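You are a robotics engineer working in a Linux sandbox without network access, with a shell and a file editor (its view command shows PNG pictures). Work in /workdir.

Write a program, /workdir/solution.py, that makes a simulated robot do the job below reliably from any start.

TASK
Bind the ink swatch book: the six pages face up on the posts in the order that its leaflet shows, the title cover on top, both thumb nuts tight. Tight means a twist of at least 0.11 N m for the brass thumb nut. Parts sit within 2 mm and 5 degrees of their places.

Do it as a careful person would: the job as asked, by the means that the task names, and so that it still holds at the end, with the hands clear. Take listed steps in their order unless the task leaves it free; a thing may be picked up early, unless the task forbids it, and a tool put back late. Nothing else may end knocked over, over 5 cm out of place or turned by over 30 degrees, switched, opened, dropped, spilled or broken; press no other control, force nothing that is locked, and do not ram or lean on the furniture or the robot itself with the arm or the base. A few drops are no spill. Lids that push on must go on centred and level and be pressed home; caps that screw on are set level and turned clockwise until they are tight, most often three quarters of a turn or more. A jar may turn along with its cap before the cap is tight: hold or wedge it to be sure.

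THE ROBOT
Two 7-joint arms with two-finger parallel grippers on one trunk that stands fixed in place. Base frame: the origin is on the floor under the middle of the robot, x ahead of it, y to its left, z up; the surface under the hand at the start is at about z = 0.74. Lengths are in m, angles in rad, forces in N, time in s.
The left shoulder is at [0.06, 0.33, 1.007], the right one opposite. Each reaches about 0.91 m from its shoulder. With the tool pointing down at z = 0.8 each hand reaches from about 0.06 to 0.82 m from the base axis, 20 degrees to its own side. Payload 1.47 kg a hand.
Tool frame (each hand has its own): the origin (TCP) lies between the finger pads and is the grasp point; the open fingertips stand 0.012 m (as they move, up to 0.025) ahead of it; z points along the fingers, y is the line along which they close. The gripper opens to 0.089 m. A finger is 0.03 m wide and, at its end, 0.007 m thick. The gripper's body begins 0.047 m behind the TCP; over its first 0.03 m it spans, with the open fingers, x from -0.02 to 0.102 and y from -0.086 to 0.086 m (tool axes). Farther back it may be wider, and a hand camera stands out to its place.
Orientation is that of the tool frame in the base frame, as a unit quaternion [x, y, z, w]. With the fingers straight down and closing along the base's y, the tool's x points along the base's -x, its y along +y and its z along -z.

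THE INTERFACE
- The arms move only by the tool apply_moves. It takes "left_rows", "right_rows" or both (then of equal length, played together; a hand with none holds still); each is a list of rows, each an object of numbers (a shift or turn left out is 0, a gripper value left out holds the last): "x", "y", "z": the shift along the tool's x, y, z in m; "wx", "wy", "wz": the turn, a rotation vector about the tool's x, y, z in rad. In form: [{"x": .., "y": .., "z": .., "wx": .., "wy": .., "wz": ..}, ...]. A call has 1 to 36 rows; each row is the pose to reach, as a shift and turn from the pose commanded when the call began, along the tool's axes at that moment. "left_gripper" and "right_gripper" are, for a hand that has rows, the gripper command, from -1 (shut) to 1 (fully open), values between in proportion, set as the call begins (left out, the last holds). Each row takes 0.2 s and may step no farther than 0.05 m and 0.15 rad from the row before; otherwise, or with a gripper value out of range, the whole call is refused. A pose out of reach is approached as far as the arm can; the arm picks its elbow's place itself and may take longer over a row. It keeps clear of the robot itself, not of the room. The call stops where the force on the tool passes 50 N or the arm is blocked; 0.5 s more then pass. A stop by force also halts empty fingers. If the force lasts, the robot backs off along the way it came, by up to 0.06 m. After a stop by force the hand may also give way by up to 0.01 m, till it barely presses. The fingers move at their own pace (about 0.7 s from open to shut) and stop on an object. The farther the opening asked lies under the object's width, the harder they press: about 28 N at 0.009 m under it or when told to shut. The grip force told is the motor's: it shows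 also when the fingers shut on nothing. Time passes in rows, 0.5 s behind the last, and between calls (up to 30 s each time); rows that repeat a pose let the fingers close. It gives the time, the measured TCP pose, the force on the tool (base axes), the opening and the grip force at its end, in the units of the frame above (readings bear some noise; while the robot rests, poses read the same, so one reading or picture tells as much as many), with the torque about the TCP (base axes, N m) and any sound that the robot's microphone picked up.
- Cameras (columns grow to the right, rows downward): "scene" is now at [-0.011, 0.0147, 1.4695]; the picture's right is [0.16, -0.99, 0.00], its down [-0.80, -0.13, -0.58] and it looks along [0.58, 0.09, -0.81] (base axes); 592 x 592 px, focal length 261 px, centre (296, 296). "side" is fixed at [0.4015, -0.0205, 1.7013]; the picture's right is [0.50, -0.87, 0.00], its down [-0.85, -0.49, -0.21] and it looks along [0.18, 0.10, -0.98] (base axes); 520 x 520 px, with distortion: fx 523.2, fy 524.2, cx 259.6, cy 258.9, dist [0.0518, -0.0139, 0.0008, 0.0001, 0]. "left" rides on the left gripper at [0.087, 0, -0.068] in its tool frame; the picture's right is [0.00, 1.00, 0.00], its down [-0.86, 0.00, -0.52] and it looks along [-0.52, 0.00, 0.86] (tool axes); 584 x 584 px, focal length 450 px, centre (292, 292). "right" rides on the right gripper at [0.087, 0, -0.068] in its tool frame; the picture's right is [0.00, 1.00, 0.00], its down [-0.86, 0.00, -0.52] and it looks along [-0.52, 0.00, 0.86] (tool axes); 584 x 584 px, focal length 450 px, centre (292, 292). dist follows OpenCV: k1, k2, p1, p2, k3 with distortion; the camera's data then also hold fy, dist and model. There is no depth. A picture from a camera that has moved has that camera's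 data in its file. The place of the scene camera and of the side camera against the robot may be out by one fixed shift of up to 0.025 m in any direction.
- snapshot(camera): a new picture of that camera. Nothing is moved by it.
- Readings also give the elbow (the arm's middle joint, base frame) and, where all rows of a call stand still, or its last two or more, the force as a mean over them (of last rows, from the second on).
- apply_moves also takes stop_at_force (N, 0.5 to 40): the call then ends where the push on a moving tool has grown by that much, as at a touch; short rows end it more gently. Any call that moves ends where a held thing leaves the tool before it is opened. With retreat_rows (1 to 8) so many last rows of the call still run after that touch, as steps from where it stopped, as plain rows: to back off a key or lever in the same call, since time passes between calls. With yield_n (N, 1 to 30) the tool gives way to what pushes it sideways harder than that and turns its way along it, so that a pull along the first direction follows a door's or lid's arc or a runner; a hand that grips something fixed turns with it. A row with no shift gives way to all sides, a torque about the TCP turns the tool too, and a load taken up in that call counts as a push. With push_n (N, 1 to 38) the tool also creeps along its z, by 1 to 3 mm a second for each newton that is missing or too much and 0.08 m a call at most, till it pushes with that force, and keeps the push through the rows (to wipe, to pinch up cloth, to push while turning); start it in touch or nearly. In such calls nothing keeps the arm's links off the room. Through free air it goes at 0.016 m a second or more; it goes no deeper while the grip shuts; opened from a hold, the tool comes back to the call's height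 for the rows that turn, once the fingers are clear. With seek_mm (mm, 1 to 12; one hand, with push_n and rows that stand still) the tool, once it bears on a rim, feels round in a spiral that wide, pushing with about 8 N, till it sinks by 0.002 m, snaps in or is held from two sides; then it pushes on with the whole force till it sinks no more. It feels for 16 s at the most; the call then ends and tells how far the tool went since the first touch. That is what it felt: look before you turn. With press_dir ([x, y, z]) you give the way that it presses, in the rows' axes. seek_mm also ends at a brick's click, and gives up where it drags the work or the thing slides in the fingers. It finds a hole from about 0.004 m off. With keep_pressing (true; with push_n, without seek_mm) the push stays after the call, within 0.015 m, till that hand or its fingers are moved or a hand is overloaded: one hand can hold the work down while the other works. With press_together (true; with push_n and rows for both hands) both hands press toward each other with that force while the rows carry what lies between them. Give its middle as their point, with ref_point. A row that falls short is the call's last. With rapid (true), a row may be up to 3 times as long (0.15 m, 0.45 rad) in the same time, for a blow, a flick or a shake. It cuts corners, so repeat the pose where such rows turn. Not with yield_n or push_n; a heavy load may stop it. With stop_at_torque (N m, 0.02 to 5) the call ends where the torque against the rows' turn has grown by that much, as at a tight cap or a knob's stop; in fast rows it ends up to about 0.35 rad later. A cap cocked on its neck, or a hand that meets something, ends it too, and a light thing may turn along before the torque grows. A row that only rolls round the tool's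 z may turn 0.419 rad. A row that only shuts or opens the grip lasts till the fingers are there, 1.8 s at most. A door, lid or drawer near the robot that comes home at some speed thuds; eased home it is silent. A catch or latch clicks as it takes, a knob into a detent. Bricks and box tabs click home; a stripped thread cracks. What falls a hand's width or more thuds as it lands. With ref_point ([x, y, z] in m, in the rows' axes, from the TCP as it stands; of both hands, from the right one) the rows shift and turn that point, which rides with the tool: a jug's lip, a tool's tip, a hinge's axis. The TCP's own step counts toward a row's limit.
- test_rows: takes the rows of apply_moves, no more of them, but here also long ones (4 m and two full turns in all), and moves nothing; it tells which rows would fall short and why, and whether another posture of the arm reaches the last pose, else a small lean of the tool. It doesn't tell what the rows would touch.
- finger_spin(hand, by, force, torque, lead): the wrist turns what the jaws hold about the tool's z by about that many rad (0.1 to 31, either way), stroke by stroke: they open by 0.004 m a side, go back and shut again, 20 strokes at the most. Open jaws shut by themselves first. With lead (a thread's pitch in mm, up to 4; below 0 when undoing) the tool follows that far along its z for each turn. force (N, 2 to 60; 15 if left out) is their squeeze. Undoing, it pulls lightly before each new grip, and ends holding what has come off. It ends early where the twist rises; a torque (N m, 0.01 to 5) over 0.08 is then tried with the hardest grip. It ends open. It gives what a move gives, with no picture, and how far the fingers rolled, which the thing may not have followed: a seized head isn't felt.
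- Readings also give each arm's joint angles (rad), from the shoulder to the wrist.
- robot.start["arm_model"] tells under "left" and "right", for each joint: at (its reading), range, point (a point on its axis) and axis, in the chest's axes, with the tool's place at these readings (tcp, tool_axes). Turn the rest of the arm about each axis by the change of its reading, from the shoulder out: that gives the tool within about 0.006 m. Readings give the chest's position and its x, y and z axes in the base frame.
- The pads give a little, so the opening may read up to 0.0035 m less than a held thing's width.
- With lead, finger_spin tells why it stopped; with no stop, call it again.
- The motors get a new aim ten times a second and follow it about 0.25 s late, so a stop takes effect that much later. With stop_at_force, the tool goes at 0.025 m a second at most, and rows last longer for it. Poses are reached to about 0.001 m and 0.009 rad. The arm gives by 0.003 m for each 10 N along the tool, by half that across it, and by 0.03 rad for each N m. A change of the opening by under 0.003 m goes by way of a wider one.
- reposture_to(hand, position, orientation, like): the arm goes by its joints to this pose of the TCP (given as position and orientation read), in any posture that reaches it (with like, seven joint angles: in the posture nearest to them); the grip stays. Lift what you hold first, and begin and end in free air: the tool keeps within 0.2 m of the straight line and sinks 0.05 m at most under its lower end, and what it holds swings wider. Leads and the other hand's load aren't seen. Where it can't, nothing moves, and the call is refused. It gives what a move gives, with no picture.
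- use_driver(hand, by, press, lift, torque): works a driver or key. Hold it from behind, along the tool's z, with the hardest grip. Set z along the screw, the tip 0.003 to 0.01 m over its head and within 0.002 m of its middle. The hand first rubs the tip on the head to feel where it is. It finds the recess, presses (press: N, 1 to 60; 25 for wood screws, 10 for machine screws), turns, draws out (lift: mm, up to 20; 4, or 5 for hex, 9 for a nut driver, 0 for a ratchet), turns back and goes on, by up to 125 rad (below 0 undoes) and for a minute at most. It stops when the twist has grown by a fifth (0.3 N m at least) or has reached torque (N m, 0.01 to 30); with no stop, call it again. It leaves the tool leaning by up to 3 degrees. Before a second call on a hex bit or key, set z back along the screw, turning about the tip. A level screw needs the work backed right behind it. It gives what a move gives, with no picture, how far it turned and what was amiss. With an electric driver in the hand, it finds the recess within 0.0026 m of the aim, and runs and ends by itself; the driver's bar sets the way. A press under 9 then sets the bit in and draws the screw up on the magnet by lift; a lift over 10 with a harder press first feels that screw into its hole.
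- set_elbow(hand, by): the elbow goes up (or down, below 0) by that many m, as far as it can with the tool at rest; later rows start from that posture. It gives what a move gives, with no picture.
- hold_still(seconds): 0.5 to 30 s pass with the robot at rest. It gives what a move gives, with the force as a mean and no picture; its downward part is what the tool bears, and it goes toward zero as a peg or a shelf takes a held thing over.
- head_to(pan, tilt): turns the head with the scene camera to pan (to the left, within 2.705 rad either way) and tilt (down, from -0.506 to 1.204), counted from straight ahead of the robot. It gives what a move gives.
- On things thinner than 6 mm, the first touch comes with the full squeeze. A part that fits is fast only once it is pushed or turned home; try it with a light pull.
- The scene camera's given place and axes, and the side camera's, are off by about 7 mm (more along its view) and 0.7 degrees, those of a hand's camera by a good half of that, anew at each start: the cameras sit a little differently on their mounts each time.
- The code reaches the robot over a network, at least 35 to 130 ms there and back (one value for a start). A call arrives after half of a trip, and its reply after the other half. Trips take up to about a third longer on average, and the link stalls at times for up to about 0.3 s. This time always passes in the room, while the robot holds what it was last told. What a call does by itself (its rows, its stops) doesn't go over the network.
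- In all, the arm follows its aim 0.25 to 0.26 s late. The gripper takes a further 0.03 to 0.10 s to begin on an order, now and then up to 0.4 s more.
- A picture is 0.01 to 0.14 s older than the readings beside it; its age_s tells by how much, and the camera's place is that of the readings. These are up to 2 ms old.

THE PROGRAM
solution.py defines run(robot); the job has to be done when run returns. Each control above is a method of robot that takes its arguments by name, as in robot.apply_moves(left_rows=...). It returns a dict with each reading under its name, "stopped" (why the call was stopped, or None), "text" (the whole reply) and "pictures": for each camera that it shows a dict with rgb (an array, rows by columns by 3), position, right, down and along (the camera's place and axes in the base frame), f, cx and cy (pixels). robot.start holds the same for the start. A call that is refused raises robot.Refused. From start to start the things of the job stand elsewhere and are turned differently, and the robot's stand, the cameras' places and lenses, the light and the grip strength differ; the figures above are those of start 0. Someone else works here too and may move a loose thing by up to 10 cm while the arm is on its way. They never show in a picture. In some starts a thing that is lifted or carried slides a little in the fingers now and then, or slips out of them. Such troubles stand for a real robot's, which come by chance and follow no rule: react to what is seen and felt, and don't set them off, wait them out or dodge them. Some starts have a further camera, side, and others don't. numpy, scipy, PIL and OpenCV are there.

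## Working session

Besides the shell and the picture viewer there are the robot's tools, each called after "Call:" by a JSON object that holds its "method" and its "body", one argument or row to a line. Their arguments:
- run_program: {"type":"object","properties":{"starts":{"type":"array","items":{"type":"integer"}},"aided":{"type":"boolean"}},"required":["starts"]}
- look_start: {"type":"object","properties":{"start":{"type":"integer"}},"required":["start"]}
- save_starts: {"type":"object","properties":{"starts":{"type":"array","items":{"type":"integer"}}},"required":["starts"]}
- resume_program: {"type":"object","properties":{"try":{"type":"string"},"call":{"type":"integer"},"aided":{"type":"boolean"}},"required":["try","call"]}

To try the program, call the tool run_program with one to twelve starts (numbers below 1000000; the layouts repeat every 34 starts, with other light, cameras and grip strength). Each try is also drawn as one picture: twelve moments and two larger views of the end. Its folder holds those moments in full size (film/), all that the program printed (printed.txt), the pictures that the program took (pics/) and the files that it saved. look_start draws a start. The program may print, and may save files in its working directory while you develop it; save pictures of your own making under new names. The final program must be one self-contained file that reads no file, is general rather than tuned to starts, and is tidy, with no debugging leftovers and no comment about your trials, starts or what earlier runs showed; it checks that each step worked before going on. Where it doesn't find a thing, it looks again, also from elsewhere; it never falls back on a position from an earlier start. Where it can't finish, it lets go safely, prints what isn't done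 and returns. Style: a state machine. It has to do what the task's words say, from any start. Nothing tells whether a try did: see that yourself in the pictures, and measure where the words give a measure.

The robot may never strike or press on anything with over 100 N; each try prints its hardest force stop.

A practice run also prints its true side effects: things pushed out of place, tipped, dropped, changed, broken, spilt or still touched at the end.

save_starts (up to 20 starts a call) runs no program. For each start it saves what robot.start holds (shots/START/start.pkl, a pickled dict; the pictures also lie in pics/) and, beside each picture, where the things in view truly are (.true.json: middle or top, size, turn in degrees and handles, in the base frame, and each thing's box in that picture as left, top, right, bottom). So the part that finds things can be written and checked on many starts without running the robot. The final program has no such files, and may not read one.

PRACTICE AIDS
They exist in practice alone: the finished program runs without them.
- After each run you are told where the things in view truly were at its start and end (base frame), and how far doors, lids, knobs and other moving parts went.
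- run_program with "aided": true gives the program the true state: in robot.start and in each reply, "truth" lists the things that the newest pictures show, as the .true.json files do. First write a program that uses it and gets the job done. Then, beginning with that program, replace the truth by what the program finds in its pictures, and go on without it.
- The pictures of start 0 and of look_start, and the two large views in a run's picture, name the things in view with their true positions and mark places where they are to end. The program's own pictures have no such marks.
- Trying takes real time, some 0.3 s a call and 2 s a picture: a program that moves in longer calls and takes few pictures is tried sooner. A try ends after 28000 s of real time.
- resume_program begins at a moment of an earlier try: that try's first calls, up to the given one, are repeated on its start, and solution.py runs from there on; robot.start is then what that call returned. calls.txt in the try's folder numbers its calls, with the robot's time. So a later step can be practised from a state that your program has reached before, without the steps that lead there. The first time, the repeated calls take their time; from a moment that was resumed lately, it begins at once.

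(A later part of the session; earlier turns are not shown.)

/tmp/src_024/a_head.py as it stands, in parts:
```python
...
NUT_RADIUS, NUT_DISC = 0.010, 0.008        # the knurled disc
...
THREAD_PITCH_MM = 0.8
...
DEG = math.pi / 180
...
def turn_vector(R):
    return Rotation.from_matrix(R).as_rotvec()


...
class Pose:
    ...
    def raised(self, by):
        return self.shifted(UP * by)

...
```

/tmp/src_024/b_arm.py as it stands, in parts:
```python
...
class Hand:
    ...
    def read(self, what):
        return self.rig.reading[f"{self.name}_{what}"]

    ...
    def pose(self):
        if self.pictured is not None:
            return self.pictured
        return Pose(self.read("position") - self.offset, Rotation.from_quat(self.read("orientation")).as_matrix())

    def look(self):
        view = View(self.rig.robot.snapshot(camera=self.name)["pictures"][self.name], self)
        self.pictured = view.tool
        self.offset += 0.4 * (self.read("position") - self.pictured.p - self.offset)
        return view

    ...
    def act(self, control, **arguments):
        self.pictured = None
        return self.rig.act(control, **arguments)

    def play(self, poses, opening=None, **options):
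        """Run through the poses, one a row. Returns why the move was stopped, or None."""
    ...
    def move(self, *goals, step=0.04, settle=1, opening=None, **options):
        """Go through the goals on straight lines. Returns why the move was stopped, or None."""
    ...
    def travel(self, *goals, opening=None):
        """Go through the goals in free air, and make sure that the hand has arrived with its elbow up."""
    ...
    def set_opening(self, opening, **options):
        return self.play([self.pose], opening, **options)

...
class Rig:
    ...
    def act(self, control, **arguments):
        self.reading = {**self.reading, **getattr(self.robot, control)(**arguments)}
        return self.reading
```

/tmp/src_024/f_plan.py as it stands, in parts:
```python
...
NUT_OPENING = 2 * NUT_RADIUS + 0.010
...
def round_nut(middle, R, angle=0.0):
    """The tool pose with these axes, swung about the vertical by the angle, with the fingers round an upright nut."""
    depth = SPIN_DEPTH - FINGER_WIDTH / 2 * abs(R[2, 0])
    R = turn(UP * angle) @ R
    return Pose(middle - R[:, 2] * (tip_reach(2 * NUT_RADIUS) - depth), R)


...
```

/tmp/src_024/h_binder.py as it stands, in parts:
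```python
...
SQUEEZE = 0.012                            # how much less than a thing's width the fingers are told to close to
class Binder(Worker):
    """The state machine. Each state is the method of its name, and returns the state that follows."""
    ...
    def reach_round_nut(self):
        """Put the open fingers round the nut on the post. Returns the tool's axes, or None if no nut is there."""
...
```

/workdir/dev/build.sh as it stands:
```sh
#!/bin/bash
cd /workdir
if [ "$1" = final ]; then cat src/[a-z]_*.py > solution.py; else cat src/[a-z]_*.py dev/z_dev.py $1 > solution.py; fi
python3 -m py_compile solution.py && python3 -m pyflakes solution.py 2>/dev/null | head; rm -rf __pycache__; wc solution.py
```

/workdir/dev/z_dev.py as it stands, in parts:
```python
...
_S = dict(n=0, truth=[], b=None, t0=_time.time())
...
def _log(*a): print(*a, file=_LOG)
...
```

```bash
cd /workdir; cat src/f_plan.py
```

```text
# ---------------------------------------------------------------- the scene
ELBOW_ROOM = BOARD_SIZE[0] / 2 + 0.11      # how far to the side of the board's middle a wrist or an elbow may go
BOOK_MARGIN = 0.0025                       # kept round the stack and the posts, since the book lies loose in its nest


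class Scene:
    """Where everything is, as far as it is known."""

    def __init__(self):
        self.cover = None
        self.board = None
        self.leaflet_foot = 0.0
        self.risers = {}                   # by the name of the sheet that was laid out on each
        self.sheets = {}                   # the loose ones, by name
        self.bound = []                    # the names of those on the posts
        self.nuts = []                     # the loose ones
        self.on_post = [None, None]        # the nut that sits on each post

    def set_board(self, cover):
        """Place the board by the back cover in its nest."""
        self.cover = cover
        self.board = level(cover.pose.place([0, BOARD_OFFSET, -COVER_SIZE[2]]), cover.pose.yaw)

    def put_riser_under(self, sheet):
        self.risers[sheet.name] = level([*sheet.pose.p[:2], self.board.p[2] + RISER_SIZE[2]], sheet.pose.yaw)

    def threaded(self, sheet):
        """Whether the posts are in both holes of a sheet, if only with their tips."""
        off = sheet.pose.place(HOLES) - [self.post(0), self.post(1)]
        return np.linalg.norm(off[:, :2], axis=1).max() < HOLE_RADIUS and off[:, 2].max() < 0.004

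    def nuts_near(self, place, radius):
        return [nut for nut in self.nuts if np.linalg.norm((nut.pose.p - place)[:2]) < radius]

    def post_under(self, nut):
        """The index of the post that a nut sits on, or None."""
        return next((index for index in (0, 1) if np.linalg.norm((nut.pose.p - self.post(index))[:2]) < 0.006
                     and (self.on_post[index] or slope(nut.axis) < 12 * DEG)), None)

    @property
    def stack(self):
        return sum(sheet_size(name)[2] for name in self.bound)

    @property
    def post_top(self):
        return self.cover.pose.p[2] + POST_HEIGHT

    def post(self, index):
        return self.cover.pose.place(HOLES[index] + UP * POST_HEIGHT)

    def seat(self, name):
        """Where this sheet belongs if it is the next one on the stack."""
        return self.cover.pose.raised(self.stack + sheet_size(name)[2])

    def leaflet(self, lean):
        """A plane through the leaflet's foot, leaning back by that much: x to the right, y up along it."""
        return self.board @ Pose([0, self.leaflet_foot, -BOARD_SIZE[2]], turn([math.pi / 2 - lean, 0, 0]))

    def solids(self):
        """Everything that stands on the table: its owner, the middle of its top, its length and its width."""
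        yield "board", self.board, BOARD_SIZE
        yield "leaflet", self.leaflet(LEAFLET_LEAN - 5 * DEG) @ Pose([0, 0.17, 0]), (1.0, 0.34)
        yield "nest", self.cover.pose, np.add(COVER_SIZE, 2 * NEST_WALL)
        yield "stack", self.cover.pose.raised(self.stack), np.add(PAGE_SIZE, 2 * BOOK_MARGIN)
        for riser in self.risers.values():
            yield "riser", riser, RISER_SIZE
        for sheet in self.sheets.values():
            yield sheet.name, sheet.pose, sheet.size
        for index, nut in enumerate(self.on_post):
            yield index, level(self.post(index) + UP * BOOK_MARGIN), (2 * (POST_RADIUS + BOOK_MARGIN),) * 2
            if nut:
                yield index, level(nut.pose.p + UP * NUT_DISC / 2), (2 * NUT_RADIUS,) * 2
        for nut in self.nuts:
            yield nut, level(nut.pose.p + UP * NUT_RADIUS), (2.2 * NUT_RADIUS,) * 2

    def heights(self, points, without=None):
        """How far each point is above what lies under it."""
        heights = points[..., 2] - self.board.p[2] + BOARD_SIZE[2]
        for owner, top, size in self.solids():
            if owner != without:
                local = top.local(points)
                over = (np.abs(local[..., 0]) < size[0] / 2 + 0.001) & (np.abs(local[..., 1]) < size[1] / 2 + 0.001)
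                heights = np.where(over, np.minimum(heights, local[..., 2]), heights)
        return heights

    def room(self, pose, openings, without=None):
        """How far a hand could sink from this pose before it meets something; its body keeps a margin."""
        fingers = np.vstack([finger_points(opening) for opening in openings])
        heights = self.heights(pose.place(np.vstack([fingers, BODY_POINTS])), without)
        return min(heights[:len(fingers)].min(), heights[len(fingers):].min() - 0.006)

    def aside(self, point):
        """How far a point is to the side of the board's middle."""
        return abs(self.board.local(point)[0])

    def effort(self, hand, pose):
        """How hard it is for the arm to take this pose: infinite if it can't, or would stick out past the work."""
        arm = hand.kinematics
        wrist = pose.p - arm.wrist_back * pose.R[:, 2]
        joints = arm.solve(pose) if self.aside(wrist) < ELBOW_ROOM else None
        if joints is None:
            return math.inf
        lean_back = max(0.0, -joints[1])
        if self.aside(arm.elbow(joints)) + 0.2 * lean_back > max(self.aside(arm.shoulder), ELBOW_ROOM):
            return math.inf
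        if min(np.linalg.norm((point - hand.other.parking.p)[:2]) for point in (pose.p, wrist)) < 0.22:
            return math.inf
        return arm.strain(joints) + 2 * lean_back

    def free_spots(self, radius):
        """Level places with nothing else within the radius."""
        spots = self.board.place(grid(np.arange(-0.3, 0.301, 0.03), np.arange(-0.26, 0.1, 0.02), [0]))
        around = np.vstack([np.zeros(3), *(radius * part * ring(16) for part in (0.35, 0.7, 1))])
        heights = self.heights(spots[:, None] + around)
        flat = np.ptp(heights, axis=1) < 0.0005
        return spots[flat] - np.outer(heights[flat, 0], UP)


# ---------------------------------------------------------------- choosing grasps
GRIP_DEPTH = 0.0065                        # how far the fingertips reach below a sheet where there is room
FINGER_GAP = 0.0012                        # the least room left under the fingertips
SPIN_DEPTH = 0.0048                        # how far they reach below the middle of a nut that they turn
STROKE = 2.1                               # how far they turn it with one grip
TRAVEL_GAP = 0.012
JOINT_SAG = 0.05                           # how far the hand may sink during a move by the joints
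NUT_OPENING = 2 * NUT_RADIUS + 0.010
Grasp = collections.namedtuple("Grasp", "hand pose width opening touch then")
Push = collections.namedtuple("Push", "hand pose shift touch")


def cheapest(options, assess):
    """Of (cost, ...) options the result that costs least in all; assess gives an option's further cost and result."""
    best, result = math.inf, None
    for cost, *option in sorted(options, key=lambda option: option[0]):
        if cost >= best:
            break
        further, outcome = assess(*option)
        if cost + further < best:
            best, result = cost + further, outcome
    return result


def times_tried(pose, tried):
    return sum(np.linalg.norm(pose.p - other.p) < 0.012 for other in tried)


def pad_middle(pitch, height, opening):
    """The middle of the line in which a level plane, this high over the finger's lowest point, cuts its pad."""
    tip, x = tip_reach(opening), np.linspace(-FINGER_WIDTH / 2, FINGER_WIDTH / 2, 31)
    z = tip + (FINGER_WIDTH / 2 * abs(math.sin(pitch)) - x * math.sin(pitch) - height) / math.cos(pitch)
    return np.array([x[z <= tip].mean(), 0, z[z <= tip].mean()])


def threading_pose(scene, hand, name, grip, width):
    """The tool pose in which to let go of a sheet held as grip (its pose in the tool frame), and its cost."""
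    best = math.inf, None
    for lean in (0, -4, 4, -8, 8):
        hinge = Pose(HOLES.mean(axis=0))
        pose = scene.seat(name) @ hinge @ Pose(np.zeros(3), turn([lean * DEG, 0, 0])) @ hinge.inverse() @ grip.inverse()
        lift = max(0.0008 + 0.045 * abs(math.sin(lean * DEG)), FINGER_GAP - scene.room(pose, (width, width + 0.012)))
        if POST_HEIGHT - scene.stack - lift > 0.003:
            cost = scene.effort(hand, pose.raised(lift)) + 0.25 * abs(lean)
            best = min(best, (cost, pose.raised(lift)), key=lambda item: item[0])
        if best[0] < 1:
            break
    return best


def plan_sheet_grasp(scene, sheet, hands, failed, daring, near=None):
    """A grasp across the sheet from which it can go onto the posts, or else at least be moved (then is None).

    Where there is no room under the sheet's edges, the fingers touch the ground before they close.
    Only a daring grasp does so askew or at a sloping sheet, or takes a sheet by its very end.
    """
    pose = sheet.pose if sheet.pose.tilt > 2.5 * DEG else level(sheet.pose.p, sheet.pose.yaw)
    sag = abs(pose.R[2, 1])
    steep = sag > (0.34 if daring else 0.17)
    unrolled = swing(pose.R[:, 1], unit(np.cross(UP, pose.R[:, 0]))) @ pose.R
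    frames = [pose] + [Pose(pose.p - UP * sag * sheet.size[1] / 2, unrolled)] * int(sag > 0.04 and not steep)
    skews = (0, -8, 8) + (-16, 16, -22, 22) * int(not steep)
    shifts = (0, -0.012, 0.012, -0.024, 0.024, -0.034, 0.034) + (-0.043, 0.043) * daring

    def assess(hand, frame, side, pitch, skew, shift, play):
        R = downward(side + skew, pitch)
        if near and np.linalg.norm(turn_vector(near.R.T @ frame.R @ R)) > 0.1:
            return math.inf, None
        width = sheet.size[1] * (frame.R[:, 1] @ pose.R[:, 1])
        opening = width / math.cos(skew) + FINGER_WIDTH * abs(math.tan(skew)) + 2 * play
        middle = pad_middle(pitch, GRIP_DEPTH + sheet.size[2] / 2, width)
        tool = frame @ Pose(np.array([shift, 0, -sheet.size[2] / 2]) - R @ middle, R)
        room = scene.room(tool, (width, opening), sheet.name)
        depth = GRIP_DEPTH + min(0, room - FINGER_GAP)
        touch = depth < 0.0008
        if depth < (0.0015 if steep or (abs(skew) > 10 * DEG and not daring) else -0.002):
            return math.inf, None
        if touch and scene.room(tool, (opening,), sheet.name) - room > tip_reach(width) - tip_reach(opening) + 0.0015:
            return math.inf, None
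        tool = tool.raised(-room if touch else GRIP_DEPTH - depth)
        off_middle = abs(pose.local(tool.place(pad_middle(pitch, max(depth, 0) + sheet.size[2] / 2, width)))[0])
        if off_middle > max(shifts) + 0.002:
            return math.inf, None
        cost = scene.effort(hand, tool) + 1 - depth / GRIP_DEPTH + touch * (0.7 + 3 * abs(pitch))
        if cost == math.inf:
            return cost, None
        cost += 14 * max(0.0, off_middle - abs(shift)) + times_tried(tool, failed)
        grips = [tool.inverse() @ pose @ level([0, 0, 0], squared) for squared in {0.0, skew}]
        further, then = max((threading_pose(scene, hand, sheet.name, grip, width) for grip in grips),
                            key=lambda item: item[0])
        return cost + min(further, 4), Grasp(hand, tool, width, opening, touch, then)

    options = [(0.012 * abs(pitch) * (1 + (pitch > 0)) + 0.1 * abs(skew) + 14 * abs(shift) + 0.3 * (play < 0.005),
                hand, frame, side, pitch * DEG, skew * DEG, shift, play)
               for hand, frame, side, pitch, skew, shift, play in itertools.product(
                   hands, frames, (0, math.pi), (0, -10, -20, -30, -40, 10, 20), skews, shifts, (0.006, 0.003))]
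    return cheapest(options, assess)


def push_costs(scene, sheet, shifts, flat):
    """For shifts along a line, by which the sheet would come to lie as flat so shifted: how bad each one is.

    What counts are steps up on the way, and bumps at the end under the sheet and where the fingers could grasp it.
    A leaning sheet goes only a short way uphill, or it would tip over.
    """
    x, y = np.array(sheet.size[:2]) / 2 - 0.002

    def patch(pose, x, y, along=0.0):
        return pose.place(grid(along + np.linspace(-x, x, 25), np.linspace(-y, y, 14), [-sheet.size[2]]))

    def ground(points):
        return points[:, 2] - scene.heights(shifts[:, None] + points, sheet.name)

    way, lengths = unit(shifts[0]), np.linalg.norm(shifts, axis=1)
    underside = patch(sheet.pose, x, y)
    leading = underside[underside @ way > (underside @ way).max() - 0.008]
    uphill = sheet.pose.R[:, 2] @ way < -0.15
    ahead = np.maximum(ground(leading), leading[:, 2] if uphill else 0.0)
    steps = (ahead - np.minimum.accumulate(ahead)).max(axis=1) + uphill * np.where(lengths > 0.02, 1.0, 0.003)
    floor = ground(patch(flat, 0.012, 0.003)).min(axis=1)
    beside = np.min([ground(patch(flat, 0.6 * FINGER_WIDTH, y + 0.02, along)).max(axis=1) + 0.1 * abs(along)
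                     for along in (0, -0.024, 0.024)], axis=0)
    under = ground(patch(flat, x, y)).max(axis=1)
    bumps = maximum_filter1d(np.maximum(beside, under) - floor, 4, mode="constant", cval=1.0)
    return 300 * np.maximum.accumulate(steps) + 150 * bumps + 3 * (under > scene.post_top - 0.001) + 5 * lengths


def plan_push(scene, sheet, hands, earlier, least):
    """How the back of the shut fingers can push a sheet at least so far, to a better place; None if they can't."""
    def assess(hand, R, point, way, length):
        height, overhang = scene.heights(point, sheet.name), -(R[:, 2] @ way)
        behind = 0.004 + 0.005 * (height > 0.011) + height * overhang
        front = [pad_middle(math.asin(-R[2, 0]), 0.002, 0)[0], FINGER_THICKNESS * np.sign(R[:, 1] @ way), tip_reach(0)]
        tool, shift = Pose(point - way * behind - R @ front, R), way * (behind + length)
        rooms = [scene.room(tool.shifted(way * gone), (0.0,), sheet.name)
                 for gone in np.arange(0, behind + length + 0.004, 0.004)]
        touch = min(rooms) < sheet.size[2] + 0.003
        if touch and (min(rooms) < sheet.size[2] - 0.0015 or rooms[0] > min(rooms) + 0.001):
            return math.inf, None
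        tool = tool.raised(FINGER_GAP * (not touch) - min(rooms))
        cost = max(scene.effort(hand, tool), scene.effort(hand, tool.shifted(shift)))
        return cost + times_tried(tool, [push.pose for push in earlier]), Push(hand, tool, shift, touch)

    options, lengths = [], np.arange(0.001, 0.115, 0.003)
    for axis, sign in itertools.product((0, 1), (1, -1)):
        half, along = sheet.size[axis] / 2, sheet.pose.R[:, 1 - axis]
        edge = sheet.pose.p + sign * half * sheet.pose.R[:, axis]
        way = unit(np.cross(UP, along))
        way *= np.sign(way @ (sheet.pose.p - edge))
        costs = push_costs(scene, sheet, np.outer(lengths, way), level(edge + half * way, sheet.pose.yaw))
        costs += 2 * sum(unit(push.shift) @ way > 0.9 for push in earlier) + 10 * (lengths < least)
        for k, (rank, hand), side, pitch, roll, aside in itertools.product(
                np.argsort(costs)[:3], enumerate(hands), (90, 270), (0, -10, -20), (0, 15, 30), (0, -0.01, 0.01)):
            R = turn(np.cross(UP, way) * roll * DEG) @ downward(math.atan2(way[1], way[0]) + side * DEG, pitch * DEG)
            cost = (costs[k] + 0.1 * rank + 0.04 * abs(pitch) + 30 * abs(aside)
                    + 0.02 * abs(roll - max(0, sheet.pose.tilt / DEG - 25)))
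            options.append((cost, hand, R, edge + aside * along, way, lengths[k]))
    return cheapest(options, assess)


def nut_height(tilt):
    """How high the middle of a nut's disc is when it touches a level surface at this tilt."""
    down, out = math.cos(tilt), math.sin(tilt)
    return max(NUT_FOOT * down + NUT_SOLIDS[1][0] * out, NUT_DISC / 2 * abs(down) + NUT_RADIUS * out)


def upright_pitch(axis):
    """The tool's pitch at which this axis, given in the tool frame, points up."""
    return math.atan2(-axis[0], -axis[2])


def nut_on_post_pose(scene, hand, index, grip, room=FINGER_GAP):
    """The tool pose that has a nut held as grip upright on a post's tip, and its cost."""
    pitch = upright_pitch(grip.R[:, 2])
    best = math.inf, None
    for yaw in np.arange(0, 360, 15) * DEG:
        R = downward(yaw, pitch)
        R = swing(R @ grip.R[:, 2], UP) @ R
        pose = Pose(scene.post(index) + UP * NUT_FOOT - R @ grip.p, R)
        if scene.room(pose.raised(-NUT_SLIDE), (2 * NUT_RADIUS, NUT_OPENING), index) > room:
            cost = scene.effort(hand, pose) + 0.08 * np.linalg.norm(turn_vector(hand.pose.R.T @ R))
            best = min(best, (cost, pose), key=lambda item: item[0])
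    return best


def nut_rest_pose(scene, hand, grip, pitch):
    """The tool pose of that pitch that sets a nut held as grip down on a free spot, and its cost."""
    def assess(spot, R):
        pose = Pose(spot + UP * nut_height(slope(R @ grip.R[:, 2])) - R @ grip.p, R)
        lack = 0.0005 - scene.room(pose, (2 * NUT_RADIUS, NUT_OPENING))
        if lack > 0.002:
            return math.inf, None
        pose = pose.raised(max(lack, 0))
        cost = scene.effort(hand, pose)
        return cost, (cost, pose)

    easy = hand.kinematics.shoulder[:2] * [1, 0.5] + [0.46, 0]
    spots = sorted(scene.free_spots(0.04), key=lambda spot: np.linalg.norm(spot[:2] - easy))[:60:5]
    options = [(2 * np.linalg.norm(spot[:2] - easy), spot, downward(yaw * DEG, pitch))
               for spot in spots for yaw in range(0, 360, 30)]
    return cheapest(options, assess) or (math.inf, None)


def plan_nut_grasp(scene, nut, hands, index, failed):
    """A grasp on the rim. If the nut can't go onto the post from it, then is the pitch at which to set it down:
    near enough to upright to settle so, or else on its rim."""
    tilt = slope(nut.axis)
    axis = UP if tilt < 9 * DEG else -UP if tilt > 171 * DEG else nut.axis
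    yaws = np.arange(0, 360, 15) * DEG if abs(axis[2]) == 1 else math.atan2(axis[1], axis[0]) + np.array([0, math.pi])
    tip = tip_reach(2 * NUT_RADIUS)
    rests, posts = {}, {}

    def outcomes(held, x, depth):
        """The ways to go on with the nut's axis as held, by their costs: None for the post, or a pitch."""
        upright = upright_pitch(held)

        def hang(pitch):
            return FINGER_WIDTH / 2 * abs(math.sin(pitch)) - x * math.sin(pitch) + depth * math.cos(pitch)
        if -50 * DEG < upright < 22 * DEG and hang(upright) < NUT_FOOT + 0.003:
            yield 0.5 * abs(upright), None
        for pitch in np.arange(-70, 31, 5) * DEG:
            left = slope(downward(0, pitch) @ held)
            if hang(pitch) < nut_height(left) - 0.0005:
                if left < 27 * DEG:
                    yield 2 + 0.5 * abs(pitch) + 2 * left, pitch
                elif tilt > 115 * DEG and 55 * DEG < left < 106 * DEG:
                    yield 2 + 0.5 * abs(pitch) + 3 * max(0, left - math.pi / 2), pitch

    def assess(hand, R, point, then):
        tool = Pose(nut.pose.p - R @ point, R)
        if scene.room(tool, (2 * NUT_RADIUS, NUT_OPENING), nut) < 0.0009:
            return math.inf, None
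        cost = scene.effort(hand, tool) + 0.05 * np.linalg.norm(turn_vector(hand.pose.R.T @ R))
        if cost == math.inf:
            return cost, None
        cost += 0.5 * sum(np.linalg.norm(turn_vector(other.R.T @ R)) < 0.4 for other in failed)
        grip = Pose(point, R.T @ upright_along(axis))
        key = hand, round(math.atan2(grip.R[0, 2], grip.R[2, 2]), 2) if then is None else then
        if then is None and key not in posts:
            posts[key] = nut_on_post_pose(scene, hand, index, grip)[0]
        if then is not None and key not in rests:
            rests[key] = nut_rest_pose(scene, hand, grip, then)[0]
        cost += (posts if then is None else rests)[key]
        return cost, Grasp(hand, tool, 2 * NUT_RADIUS, NUT_OPENING, False, then)

    options, ways = [], {}
    for yaw, pitch in itertools.product(yaws, np.arange(-70, 31, 5) * DEG):
        R = downward(yaw, pitch)
        held = R.T @ axis
        key = round(math.atan2(held[0], held[2]), 2)
        if key not in ways:
            ways[key] = []
            for x, depth in itertools.product((0, -4, 4, -7, 7, -10, 10, -12, 12, -13), (1.5, 2, 3, 4, 5, 6, 8)):
                point = np.array([x / 1000, 0, tip - depth / 1000])
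                line = point + np.outer(np.linspace(-0.005, 0.005, 11), held)
                inset = np.minimum(FINGER_WIDTH / 2 - np.abs(line[:, 0]), tip - line[:, 2])
                hold = np.clip(inset / 0.002 + 0.5, 0, 1).mean()
                onward = sorted(outcomes(held, x / 1000, depth / 1000), key=lambda way: way[0])
                insecure = 3 * (1 - hold) + 0.01 * abs(x) + 0.08 * max(0, abs(x) - 8) + 0.1 * max(0, 4 - depth)
                ways[key] += [(cost + insecure, point, then) for cost, then in onward[:2] if hold > 0.6]
        options += [(cost + 0.5 * abs(pitch), hand, R, point, then)
                    for cost, point, then in ways[key] for hand in hands]
    return cheapest(options, assess)


def plan_nut_rescue(scene, nut, hands, failed):
    """Any grasp, on the rim or across the faces, by which a nut that is hemmed in can be taken to a free spot."""
    flat = abs(nut.axis[2]) > math.cos(25 * DEG)
    azimuth = math.degrees(math.atan2(nut.axis[1], nut.axis[0]))
    holds = [(yaw, 2 * NUT_RADIUS, nut.pose.p) for yaw in (range(0, 360, 15) if flat else (azimuth, azimuth + 180))]
    if abs(nut.axis[2]) < 0.5:
        between_faces = nut.pose.place(UP * (NUT_DISC / 2 - NUT_FOOT) / 2)
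        holds += [(azimuth + side, NUT_FOOT + NUT_DISC / 2, between_faces) for side in (90, 270)]

    def assess(hand, tool, width, opening, pitch):
        if scene.room(tool, (width, opening), nut) < 0.0009:
            return math.inf, None
        cost = scene.effort(hand, tool) + sum(gap(tool, other) < 0.03 for other in failed)
        return cost, Grasp(hand, tool, width, opening, False, pitch)

    options = []
    for (yaw, width, middle), pitch, x, depth, play in itertools.product(
            holds, (0, -15, -30, -50), (0, -6, 6, -10, 10, -12, 12), (5, 3, 1.5, 0)[:3 + flat], (0.005, 0.003)):
        R = downward(yaw * DEG, pitch * DEG)
        tool = Pose(middle - R @ [x / 1000, 0, tip_reach(width) - depth / 1000], R)
        cost = 0.02 * abs(pitch) + 0.08 * abs(x) + 0.2 * (5 - depth) + 0.3 * (play < 0.005)
        options += [(cost, hand, tool, width, width + 2 * play, pitch * DEG) for hand in hands]
    return cheapest(options, assess)


def round_nut(middle, R, angle=0.0):
    """The tool pose with these axes, swung about the vertical by the angle, with the fingers round an upright nut."""
    depth = SPIN_DEPTH - FINGER_WIDTH / 2 * abs(R[2, 0])
    R = turn(UP * angle) @ R
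    return Pose(middle - R[:, 2] * (tip_reach(2 * NUT_RADIUS) - depth), R)


def plan_turning(scene, hands, middle):
    """A hand and its axes in the middle of a stroke that turns a nut: upright if an arm gets there so. Else None."""
    def assess(hand, lean):
        R = downward(hand.kinematics.azimuth(Pose(middle, downward(0))) + math.pi, -lean)
        return max(scene.effort(hand, round_nut(middle, R, angle)) for angle in (-STROKE / 2, 0, STROKE / 2)), (hand, R)

    return cheapest([(0.5 * rank + (lean > 0) + 0.05 * lean, hand, lean * DEG)
                     for (rank, hand), lean in itertools.product(enumerate(hands), (0, 6, 9, 12, 15))], assess)


def sheet_rest_pose(scene, hand, name, grip, width):
    """The tool pose in which to lay a sheet held as grip on an empty riser, or else on a free spot, or None."""
    size = sheet_size(name)
    underside = grid(np.linspace(-0.55, 0.55, 9) * size[0], np.linspace(-0.55, 0.55, 5) * size[1], [-size[2]])

    def assess(place):
        pose = place @ grip.inverse()
        if scene.heights(place.place(underside)).min() < -0.001:
            return math.inf, None
        lift = max(0.001, FINGER_GAP - scene.room(pose, (width, width + 0.012)))
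        return scene.effort(hand, pose.raised(lift)) + 100 * lift, pose.raised(lift)

    places = [(0, riser) for riser in scene.risers.values()]
    places += [(1, level(spot, scene.board.yaw)) for spot in scene.free_spots(0.065)[::3]]
    return cheapest([(cost + 2 * np.linalg.norm(place.p - scene.cover.pose.p), place @ level(UP * size[2], yaw))
                     for cost, place in places for yaw in (0, math.pi)], assess)


def viewpoint(scene, hands, target, distance, yaw, pitch):
    """A hand and a tool pose, near this yaw and pitch, whose camera looks at the target; None if there is none."""
    def assess(hand, pose):
        if scene.room(pose, (MAX_OPENING, hand.opening)) < 0.012:
            return math.inf, None
        return scene.effort(hand, pose), (hand, pose)

    return cheapest([(0.6 * rank + 0.02 * abs(more_yaw) + 0.03 * abs(more_pitch) + 0.03 * abs(roll), hand,
                      aim(target, distance, downward(yaw + more_yaw * DEG, pitch + more_pitch * DEG, roll * DEG)))
                     for (rank, hand), more_yaw, more_pitch, roll in itertools.product(
                         enumerate(hands), (0, 20, -20, 40, -40), (0, -15, 15, -30), (0, 15, -15, 30, -30))], assess)


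def travel_height(scene, hand, goal, points):
    """The height of the TCP at which these points of the tool frame pass over everything on the way to a goal."""
    hang = max(-(points @ pose.R[2]).min() for pose in [hand.pose] + hand.between(hand.pose, goal, 1.0))
    return scene.post_top + NUT_FOOT * any(scene.on_post) + TRAVEL_GAP + hang


def at_least_at(pose, height):
    return pose.raised(max(0.0, height - pose.p[2]))


def route(scene, hand, goal, points):
    """Corners of a way to the goal on which these points of the tool frame pass over everything."""
    start = hand.pose
    if np.linalg.norm(goal.p[:2] - start.p[:2]) < 0.008 and np.linalg.norm(turn_vector(start.R.T @ goal.R)) < 0.1:
        return [goal]
    height, best = travel_height(scene, hand, goal, points), (-math.inf, None)
    for back, higher in itertools.product((0, 0.05, 0.1, 0.15), (0, 0.04)):
        corners = [at_least_at(pose, height + higher) for pose in (start, goal)]
        if back:
            corners[1:1] = [corner.shifted(-back * scene.board.R[:, 1]) for corner in corners]
        poses = [pose for a, b in zip(corners, corners[1:]) for pose in hand.between(a, b, 0.03)]
        room = min(scene.heights(pose.place(points)).min() for pose in poses)
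        best = max(best, (room, corners), key=lambda item: item[0])
        if room > 0.8 * TRAVEL_GAP:
            break
    corners = best[1] + [goal]
    return [b for a, b in zip([start] + corners, corners) if gap(a, b) > 0.002] or [goal]


def elbow_may_stray(scene, hand, goal):
    """On a straight move the elbow strays as the hand leans and spins. Whether it may go far, or out past the work."""
    arm, start, joints = hand.kinematics, hand.pose, hand.read("joint angles")
    before, after = arm.solve(start), arm.solve(goal)
    if after is None:
        return False
    astray = 0.0 if before is None else max(0.0, scene.aside(hand.read("elbow")) - scene.aside(arm.elbow(before)))
    lean, spin = slope(start.R.T @ goal.R[:, 2]), abs(after[6] - joints[6])
    farthest = scene.aside(arm.elbow(after)) + astray + 0.17 * lean + 0.03 * spin
    return lean + spin > 0.3 and (lean > 45 * DEG or abs(joints[2]) > 1.2 or farthest > ELBOW_ROOM + 0.02)


def route_by_joints(scene, hand, goal, points):
    """Poses over the hand and over the goal between which a move by the joints passes over everything, or None."""
    arm, height = hand.kinematics, travel_height(scene, hand, goal, points)
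    for rises in itertools.product(JOINT_SAG * np.array([1, 2, 3, 0]), repeat=2):
        first, last = (at_least_at(pose, height + rise) for pose, rise in zip((hand.pose, goal), rises))
        end = arm.solve(last)
        if end is not None and (rises[0] == 0 or arm.solve(first) is not None):
            way = np.linspace([first.p[2] - hand.pose.p[2], *hand.read("joint angles")], [0.0, *end], 24)
            poses = (arm.forward(joints)[0].raised(rise) for rise, *joints in way)
            if all(scene.heights(pose.place(points)).min() > 2 * TRAVEL_GAP for pose in poses):
                return first, last
    return None
```

```bash
cd /workdir; cat > dev/ex14.py <<'EOF'

# torque against further turn of the finished nuts; all leaflet views
_clear = Binder.clear
def _clear2(self):
    if all(self.tight):
        rng = np.random.default_rng(int(abs(self.hand.pose.p).sum() * 1e7))
        for self.job in (0, 1):
            R = self.reach_round_nut(); hand = self.hand; middle = self.scene.on_post[self.job].pose.p
            step = rng.choice([0.015, 0.03, 0.06])
            def yaws():
                hand.look()
                nut = [t['yaw'] for t in _S['truth'] if 'nut' in t['name'] and abs(t['centre'][1] - middle[1]) < 0.02]
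                return (nut or [np.nan])[0], ([t['yaw'] for t in _S['truth'] if 'post' in t['name']] or [np.nan])[0]
            last = yaws(); out = []
            for limit in (0.08, 0.11, 0.13, 0.16, 0.16, 0.20, 0.25, 0.30, 0.40):
                hand.move(round_nut(middle, R, 0.0)); hand.set_opening(2 * NUT_RADIUS - SQUEEZE); a = hand.pose
                stopped = hand.play([round_nut(middle, R, -step * k) for k in range(1, min(37, int(1.0 / step)))], stop_at_torque=limit, push_n=3, press_dir=(-hand.pose.R[2]).tolist())
                turned = turn_vector(hand.pose.R @ a.R.T)[2] / DEG; tq = hand.read('wrist_torque')[2]
                hand.set_opening(NUT_OPENING); now = yaws()
                out.append(f"{limit}:{'S' if stopped else '-'} h{-turned:.0f} n{-((now[0]-last[0]+180)%360-180):.0f} c{-(now[1]-last[1]):.0f} t{tq:.2f}"); last = now
            hand.travel(hand.pose.raised(0.02))
            _log('      TWIST', self.job, step, ' | '.join(out))
    return _clear(self)
Binder.clear = _clear2
_rl = read_leaflet
_seen = []
def read_leaflet(view, plane):
    _seen.append(_rl(view, plane))
    return _seen[-1] if len(_seen) > 3 else None
EOF
dev/build.sh dev/ex14.py
```

```text
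  2377  14111 120370 solution.py
```

Call:
{"method": "run_program", "body": {
  "starts": [374,375,379,382,394,405],
  "aided": true
}}

```text
start 374: the program ran to its end; ended at 957 s after 425 calls; force stops 0; side effects: none; picture: runs/025_start374/film.png
truly, at the start (base frame, m): black swatch page middle [0.59, -0.13, 0.761], turned 3.0 degrees; purple swatch page middle [0.59, 0.185, 0.761], turned -2.0 degrees; blue swatch page middle [0.59, -0.215, 0.761], turned 178.0 degrees; teal swatch page middle [0.59, 0.355, 0.761], turned 1.0 degrees; green swatch page middle [0.59, 0.27, 0.761], turned -178.0 degrees; red swatch page middle [0.59, -0.045, 0.761], turned -3.0 degrees; title cover middle [0.71, 0.15, 0.761], turned -93.0 degrees; brass thumb nut middle [0.515, 0.103, 0.757], turned 52.0 degrees; brass thumb nut middle [0.716, -0.152, 0.757], turned 66.0 degrees; post cover middle [0.6, 0.07, 0.767], turned -90.0 degrees; grey project board middle [0.635, 0.07, 0.75], turned -90.0 degrees
truly, at the end (base frame, m): black swatch page middle [0.599, 0.071, 0.756], turned -91.0 degrees; purple swatch page middle [0.6, 0.071, 0.759], turned -91.0 degrees; blue swatch page middle [0.599, 0.071, 0.761], turned -91.0 degrees; teal swatch page middle [0.599, 0.071, 0.764], turned -91.0 degrees; green swatch page middle [0.599, 0.071, 0.766], turned -91.0 degrees; red swatch page middle [0.599, 0.071, 0.768], turned -91.0 degrees; title cover middle [0.599, 0.071, 0.771], turned -91.0 degrees; brass thumb nut middle [0.616, 0.038, 0.778], turned 14.0 degrees; brass thumb nut middle [0.617, 0.102, 0.778], turned -10.0 degrees; address label middle [0.576, 0.76, 0.815], turned -90.0 degrees; label feeder middle [0.616, 0.76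, 0.777], turned -90.0 degrees; post cover middle [0.6, 0.071, 0.767], turned -90.0 degrees; grey project board middle [0.635, 0.07, 0.75], turned -90.0 degrees

start 375: the program ran to its end; ended at 923 s after 414 calls; force stops 0; side effects: none; picture: runs/025_start375/film.png
truly, at the start (base frame, m): black swatch page middle [0.59, -0.18, 0.761], turned 3.0 degrees; purple swatch page middle [0.59, 0.135, 0.761], turned -2.0 degrees; blue swatch page middle [0.59, -0.265, 0.761], turned 178.0 degrees; teal swatch page middle [0.59, 0.305, 0.761], turned 1.0 degrees; green swatch page middle [0.59, 0.22, 0.761], turned -178.0 degrees; red swatch page middle [0.59, -0.095, 0.761], turned -3.0 degrees; title cover middle [0.71, 0.1, 0.761], turned -93.0 degrees; brass thumb nut middle [0.729, 0.254, 0.757], turned -156.0 degrees; brass thumb nut middle [0.668, -0.267, 0.757], turned 31.0 degrees; post cover middle [0.6, 0.02, 0.767], turned -90.0 degrees; grey project board middle [0.635, 0.02, 0.75], turned -90.0 degrees
truly, at the end (base frame, m): black swatch page middle [0.6, 0.02, 0.756], turned -90.0 degrees; purple swatch page middle [0.6, 0.02, 0.759], turned -90.0 degrees; blue swatch page middle [0.6, 0.02, 0.761], turned -90.0 degrees; teal swatch page middle [0.6, 0.021, 0.764], turned -90.0 degrees; green swatch page middle [0.6, 0.02, 0.766], turned -90.0 degrees; red swatch page middle [0.6, 0.021, 0.768], turned -90.0 degrees; title cover middle [0.6, 0.021, 0.771], turned -90.0 degrees; brass thumb nut middle [0.617, 0.052, 0.778], turned 145.0 degrees; brass thumb nut middle [0.617, -0.012, 0.778], turned -14.0 degrees; address label middle [0.575, 0.71, 0.815], turned -90.0 degrees; label feeder middle [0.616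, 0.71, 0.777], turned -90.0 degrees; post cover middle [0.6, 0.021, 0.767], turned -91.0 degrees; grey project board middle [0.635, 0.02, 0.75], turned -90.0 degrees

start 379: the program ran to its end; ended at 1011 s after 489 calls; force stops 0; side effects: none; picture: runs/025_start379/film.png
truly, at the start (base frame, m): black swatch page middle [0.59, -0.28, 0.761], turned 3.0 degrees; purple swatch page middle [0.59, 0.035, 0.761], turned -2.0 degrees; blue swatch page middle [0.59, -0.365, 0.761], turned 178.0 degrees; teal swatch page middle [0.59, 0.205, 0.761], turned 1.0 degrees; green swatch page middle [0.59, 0.12, 0.761], turned -178.0 degrees; red swatch page middle [0.59, -0.195, 0.761], turned -3.0 degrees; title cover middle [0.71, 0.0, 0.761], turned -93.0 degrees; brass thumb nut middle [0.673, -0.156, 0.757], turned -14.0 degrees; brass thumb nut middle [0.752, -0.168, 0.757], turned -152.0 degrees; post cover middle [0.6, -0.08, 0.767], turned -90.0 degrees; grey project board middle [0.635, -0.08, 0.75], turned -90.0 degrees
truly, at the end (base frame, m): black swatch page middle [0.6, -0.079, 0.756], turned -91.0 degrees; purple swatch page middle [0.6, -0.08, 0.759], turned -90.0 degrees; blue swatch page middle [0.6, -0.079, 0.761], turned -90.0 degrees; teal swatch page middle [0.6, -0.079, 0.764], turned -90.0 degrees; green swatch page middle [0.6, -0.079, 0.766], turned -90.0 degrees; red swatch page middle [0.6, -0.079, 0.768], turned -90.0 degrees; title cover middle [0.6, -0.08, 0.771], turned -90.0 degrees; brass thumb nut middle [0.617, -0.112, 0.778], turned -65.0 degrees; brass thumb nut middle [0.617, -0.048, 0.778], turned 148.0 degrees; address label middle [0.575, 0.61, 0.815], turned -90.0 degrees; label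 feeder middle [0.616, 0.61, 0.777], turned -90.0 degrees; post cover middle [0.6, -0.08, 0.767], turned -91.0 degrees; grey project board middle [0.635, -0.079, 0.75], turned -90.0 degrees

start 382: the program ran to its end; ended at 876 s after 402 calls; force stops 0; side effects: none; picture: runs/025_start382/film.png
truly, at the start (base frame, m): black swatch page middle [0.59, -0.28, 0.761], turned 3.0 degrees; purple swatch page middle [0.59, 0.035, 0.761], turned -2.0 degrees; blue swatch page middle [0.59, -0.365, 0.761], turned 178.0 degrees; teal swatch page middle [0.59, 0.205, 0.761], turned 1.0 degrees; green swatch page middle [0.59, 0.12, 0.761], turned -178.0 degrees; red swatch page middle [0.59, -0.195, 0.761], turned -3.0 degrees; title cover middle [0.71, 0.0, 0.761], turned -93.0 degrees; brass thumb nut middle [0.667, -0.153, 0.757], turned 91.0 degrees; brass thumb nut middle [0.513, -0.141, 0.757], turned 62.0 degrees; post cover middle [0.6, -0.08, 0.767], turned -90.0 degrees; grey project board middle [0.635, -0.08, 0.75], turned -90.0 degrees
truly, at the end (base frame, m): black swatch page middle [0.6, -0.08, 0.756], turned -91.0 degrees; purple swatch page middle [0.6, -0.08, 0.759], turned -91.0 degrees; blue swatch page middle [0.6, -0.08, 0.761], turned -91.0 degrees; teal swatch page middle [0.6, -0.08, 0.764], turned -92.0 degrees; green swatch page middle [0.599, -0.079, 0.766], turned -91.0 degrees; red swatch page middle [0.6, -0.079, 0.768], turned -91.0 degrees; title cover middle [0.6, -0.08, 0.771], turned -91.0 degrees; brass thumb nut middle [0.617, -0.112, 0.778], turned 50.0 degrees; brass thumb nut middle [0.617, -0.048, 0.778], turned 21.0 degrees; address label middle [0.575, 0.61, 0.815], turned -90.0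 degrees; label feeder middle [0.616, 0.61, 0.777], turned -90.0 degrees; post cover middle [0.6, -0.079, 0.767], turned -91.0 degrees; grey project board middle [0.635, -0.08, 0.75], turned -90.0 degrees

start 394: the program ran to its end; ended at 827 s after 400 calls; force stops 0; side effects: none; picture: runs/025_start394/film.png
truly, at the start (base frame, m): black swatch page middle [0.59, -0.18, 0.761], turned 3.0 degrees; purple swatch page middle [0.59, 0.135, 0.761], turned -2.0 degrees; blue swatch page middle [0.59, -0.265, 0.761], turned 178.0 degrees; teal swatch page middle [0.59, 0.305, 0.761], turned 1.0 degrees; green swatch page middle [0.59, 0.22, 0.761], turned -178.0 degrees; red swatch page middle [0.59, -0.095, 0.761], turned -3.0 degrees; title cover middle [0.71, 0.1, 0.761], turned -93.0 degrees; brass thumb nut middle [0.695, 0.24, 0.757], turned 139.0 degrees; brass thumb nut middle [0.537, 0.007, 0.757], turned -126.0 degrees; post cover middle [0.6, 0.02, 0.767], turned -90.0 degrees; grey project board middle [0.635, 0.02, 0.75], turned -90.0 degrees
truly, at the end (base frame, m): black swatch page middle [0.6, 0.02, 0.756], turned -91.0 degrees; purple swatch page middle [0.6, 0.021, 0.759], turned -91.0 degrees; blue swatch page middle [0.6, 0.02, 0.761], turned -91.0 degrees; teal swatch page middle [0.6, 0.02, 0.764], turned -91.0 degrees; green swatch page middle [0.6, 0.02, 0.766], turned -91.0 degrees; red swatch page middle [0.6, 0.02, 0.768], turned -91.0 degrees; title cover middle [0.6, 0.02, 0.771], turned -91.0 degrees; brass thumb nut middle [0.617, -0.012, 0.778], turned 85.0 degrees; brass thumb nut middle [0.617, 0.052, 0.778], turned -162.0 degrees; address label middle [0.575, 0.71, 0.815], turned -90.0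 degrees; label feeder middle [0.616, 0.71, 0.777], turned -90.0 degrees; post cover middle [0.6, 0.02, 0.767], turned -91.0 degrees; grey project board middle [0.635, 0.02, 0.75], turned -90.0 degrees

start 405: the program ran to its end; ended at 956 s after 434 calls; force stops 0; side effects: none; picture: runs/025_start405/film.png
truly, at the start (base frame, m): black swatch page middle [0.54, -0.13, 0.761], turned 3.0 degrees; purple swatch page middle [0.54, 0.185, 0.761], turned -2.0 degrees; blue swatch page middle [0.54, -0.215, 0.761], turned 178.0 degrees; teal swatch page middle [0.54, 0.355, 0.761], turned 1.0 degrees; green swatch page middle [0.54, 0.27, 0.761], turned -178.0 degrees; red swatch page middle [0.54, -0.045, 0.761], turned -3.0 degrees; title cover middle [0.66, 0.15, 0.761], turned -93.0 degrees; brass thumb nut middle [0.454, -0.018, 0.75], turned -90.0 degrees; brass thumb nut middle [0.685, -0.088, 0.757], turned -144.0 degrees; post cover middle [0.55, 0.07, 0.767], turned -90.0 degrees; grey project board middle [0.585, 0.07, 0.75], turned -90.0 degrees; swatch book leaflet middle [0.829, -0.002, 0.873], turned -88.0 degrees
truly, at the end (base frame, m): black swatch page middle [0.55, 0.071, 0.756], turned -91.0 degrees; purple swatch page middle [0.55, 0.071, 0.759], turned -91.0 degrees; blue swatch page middle [0.55, 0.072, 0.761], turned -91.0 degrees; teal swatch page middle [0.55, 0.071, 0.764], turned -91.0 degrees; green swatch page middle [0.55, 0.071, 0.766], turned -91.0 degrees; red swatch page middle [0.55, 0.072, 0.768], turned -91.0 degrees; title cover middle [0.55, 0.071, 0.771], turned -91.0 degrees; brass thumb nut middle [0.567, 0.102, 0.778], turned -134.0 degrees; brass thumb nut middle [0.567, 0.038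, 0.778], turned 178.0 degrees; address label middle [0.525, 0.76, 0.815], turned -90.0 degrees; label feeder middle [0.566, 0.76, 0.777], turned -90.0 degrees; swatch book leaflet middle [0.829, -0.002, 0.873], turned -88.0 degrees; post cover middle [0.55, 0.071, 0.767], turned -90.0 degrees; grey project board middle [0.585, 0.07, 0.75], turned -90.0 degrees
```

```bash
cd /workdir; for d in runs/025_*; do echo $d; grep -h "read_leaflet" $d/log.txt | sed 's/.*s: //' | tr '\n' ' ' | sed "s/\['black', 'purple', 'blue', 'teal', 'green', 'red'\]/ok/g"; echo; grep -h "TWIST\|SOUND.*crack\|RECOVER" $d/log.txt | cut -c1-400; done
```

```text
runs/025_start374
ok ok ok ok 
      TWIST 0 0.03 0.08:S h1 n-0 c-0 t-0.08 | 0.11:S h1 n1 c-0 t-0.02 | 0.13:S h2 n1 c1 t-0.05 | 0.16:S h2 n-0 c-0 t-0.10 | 0.16:S h2 n-0 c-0 t0.01 | 0.2:- h55 n12 c-0 t0.19 | 0.25:- h55 n4 c-0 t0.13 | 0.3:- h55 n3 c1 t0.07 | 0.4:- h55 n1 c-1 t0.10
      TWIST 1 0.03 0.08:S h1 n-0 c-0 t-0.02 | 0.11:S h1 n-0 c-0 t-0.08 | 0.13:S h-0 n-0 c-0 t-0.06 | 0.16:S h1 n1 c-0 t-0.06 | 0.16:S h1 n-0 c-0 t-0.08 | 0.2:S h2 n2 c-0 t-0.05 | 0.25:- h55 n6 c1 t0.13 | 0.3:- h54 n3 c-0 t0.13 | 0.4:- h54 n3 c-1 t0.17
runs/025_start375
ok ok ok ok 
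      TWIST 0 0.015 0.08:S h1 n2 c1 t-0.08 | 0.11:S h1 n-0 c-0 t-0.01 | 0.13:S h1 n-0 c-0 t-0.03 | 0.16:S h2 n-0 c1 t0.06 | 0.16:S h3 n1 c-1 t0.03 | 0.2:- h31 n4 c-0 t0.11 | 0.25:- h30 n3 c-0 t0.08 | 0.3:- h30 n3 c1 t0.05 | 0.4:- h30 n2 c-0 t0.11
      TWIST 1 0.015 0.08:S h0 n-1 c-1 t0.01 | 0.11:S h2 n1 c-0 t-0.03 | 0.13:S h1 n-0 c-0 t-0.01 | 0.16:S h1 n-1 c-0 t-0.03 | 0.16:S h20 n4 c1 t-0.05 | 0.2:S h26 n3 c-0 t-0.03 | 0.25:- h31 n4 c-0 t0.18 | 0.3:- h30 n2 c-1 t0.20 | 0.4:- h30 n2 c1 t0.17
runs/025_start379
ok ok ok ok 
      TWIST 0 0.015 0.08:S h1 n-0 c1 t-0.08 | 0.11:S h1 n-0 c-0 t-0.04 | 0.13:S h1 n-0 c-0 t-0.02 | 0.16:S h1 n-0 c-0 t-0.04 | 0.16:S h2 n1 c1 t0.01 | 0.2:- h31 n3 c-0 t0.17 | 0.25:- h31 n3 c-0 t0.14 | 0.3:- h31 n3 c-0 t0.11 | 0.4:- h31 n3 c-0 t0.14
      TWIST 1 0.03 0.08:S h0 n-1 c-1 t0.02 | 0.11:S h2 n-0 c-0 t-0.04 | 0.13:S h12 n2 c-0 t-0.05 | 0.16:S h13 n-0 c-0 t-0.06 | 0.16:S h2 n1 c-0 t0.01 | 0.2:S h18 n3 c1 t-0.04 | 0.25:- h55 n7 c-0 t0.15 | 0.3:- h55 n4 c-0 t0.17 | 0.4:- h55 n2 c-0 t0.10
runs/025_start382
ok ok ok ok 
      TWIST 0 0.03 0.08:S h2 n-0 c1 t-0.12 | 0.11:S h6 n1 c-0 t-0.06 | 0.13:S h6 n-0 c-0 t-0.02 | 0.16:S h29 n2 c-0 t-0.03 | 0.16:S h11 n1 c-0 t0.01 | 0.2:- h55 n3 c-0 t0.07 | 0.25:- h55 n3 c-0 t0.08 | 0.3:- h55 n3 c1 t0.08 | 0.4:- h54 n2 c-0 t0.08
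      TWIST 1 0.06 0.08:S h1 n1 c-1 t-0.06 | 0.11:S h1 n-0 c-0 t-0.05 | 0.13:S h2 n-0 c-0 t-0.02 | 0.16:S h2 n1 c-0 t-0.07 | 0.16:S h3 n-0 c-0 t-0.02 | 0.2:S h4 n1 c-0 t-0.06 | 0.25:- h52 n3 c1 t0.15 | 0.3:- h51 n1 c-0 t0.16 | 0.4:- h51 n2 c-0 t0.11
runs/025_start394
ok ok ok ok 
      TWIST 0 0.06 0.08:S h1 n-1 c-0 t-0.07 | 0.11:S h2 n-0 c-1 t-0.07 | 0.13:S h2 n2 c-0 t-0.05 | 0.16:S h24 n1 c1 t-0.02 | 0.16:S h26 n2 c-0 t-0.10 | 0.2:- h51 n4 c-0 t0.08 | 0.25:- h52 n2 c1 t0.09 | 0.3:- h52 n2 c-0 t0.03 | 0.4:- h52 n1 c-0 t0.06
      TWIST 1 0.06 0.08:S h1 n-0 c-1 t-0.08 | 0.11:S h2 n-0 c-1 t-0.06 | 0.13:S h2 n1 c1 t-0.04 | 0.16:S h3 n-0 c-0 t-0.05 | 0.16:S h3 n1 c-0 t0.06 | 0.2:S h5 n-0 c-0 t0.02 | 0.25:- h51 n3 c1 t0.17 | 0.3:- h52 n2 c-0 t0.17 | 0.4:- h52 n1 c-0 t0.12
runs/025_start405
ok ok ok ok 
      TWIST 0 0.03 0.08:S h2 n-0 c-0 t-0.05 | 0.11:S h2 n-0 c-0 t-0.02 | 0.13:S h15 n1 c-0 t-0.08 | 0.16:S h19 n2 c1 t-0.04 | 0.16:S h19 n1 c-0 t-0.03 | 0.2:- h55 n3 c-0 t0.09 | 0.25:S h32 n3 c-1 t-0.06 | 0.3:- h55 n3 c-0 t0.14 | 0.4:- h54 n1 c-0 t0.09
      TWIST 1 0.03 0.08:S h1 n-0 c-0 t-0.06 | 0.11:S h2 n-0 c-0 t-0.02 | 0.13:S h15 n1 c-0 t-0.02 | 0.16:S h16 n1 c1 t-0.02 | 0.16:S h17 n1 c-1 t0.01 | 0.2:- h55 n3 c1 t0.07 | 0.25:- h55 n3 c-1 t0.07 | 0.3:- h55 n2 c1 t0.13 | 0.4:- h55 n2 c-1 t0.12
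```

```bash
cd /workdir; cat > dev/ex15.py <<'EOF'

# torque against angle: undo the finished nuts step by step, tighten them again
_clear = Binder.clear
def _clear2(self):
    if all(self.tight):
        data = []
        for self.job in (0, 1):
            R = self.reach_round_nut(); hand = self.hand; middle = self.scene.on_post[self.job].pose.p
            st = dict(last=None, total=0.0)
            def yaw():
                self.rig.robot.snapshot(camera=hand.name)
                nut = [t['yaw'] for t in _S['truth'] if 'nut' in t['name'] and abs(t['centre'][1] - middle[1]) < 0.02]
                cov = [t['yaw'] for t in _S['truth'] if 'post' in t['name']]
                if nut:
                    if st['last'] is not None: st['total'] -= (nut[0] - st['last'] + 180) % 360 - 180
                    st['last'] = nut[0]
                return st['total']
            yaw()
            def ladder(sign, until):
                hand.move(round_nut(middle, R, sign * 1.0)); hand.set_opening(2 * NUT_RADIUS - SQUEEZE); out = []
                for k in range(1, 21):
                    hand.play([round_nut(middle, R, sign * (1.0 - 0.1 * (k - 1 + j / 3))) for j in (1, 2, 3)])
                    tq = hand.read('wrist_torque')[2]; y = yaw(); out.append(f"{y:.0f}:{tq:.2f}"); data.append((self.job, sign, y, tq))
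                    if until(y): break
                _log('      LADDER', self.job, sign, f"g{hand.read('grip_force'):.0f}", ' '.join(out))
                hand.set_opening(NUT_OPENING)
                return until(y)
            for _ in range(4):
                if ladder(-1, lambda y: y < -100): break
            if self.job == 0:
                for _ in range(3): ladder(1, lambda y: False)
            else:
                out = []
                for T in (0.04, 0.06, 0.08, 0.10, 0.12, 0.14, 0.16, 0.16, 0.2, 0.3):
                    hand.move(round_nut(middle, R, 0.0), opening=NUT_OPENING)
                    r = hand.act("finger_spin", hand=hand.name, by=6.0, force=15, torque=T, lead=THREAD_PITCH_MM)
                    out.append(f"{T}: {yaw():.0f} {r.get('fingers rolled')} {(r['stopped'] or '-')[:40]}")
                _log('      SPINS', ' | '.join(out))
            hand.travel(hand.pose.raised(0.02))
        _pickle.dump(data, open('ladder.pkl', 'wb'))
    return _clear(self)
Binder.clear = _clear2
EOF
dev/build.sh dev/ex15.py
```

```text
  2390  14165 120941 solution.py
```

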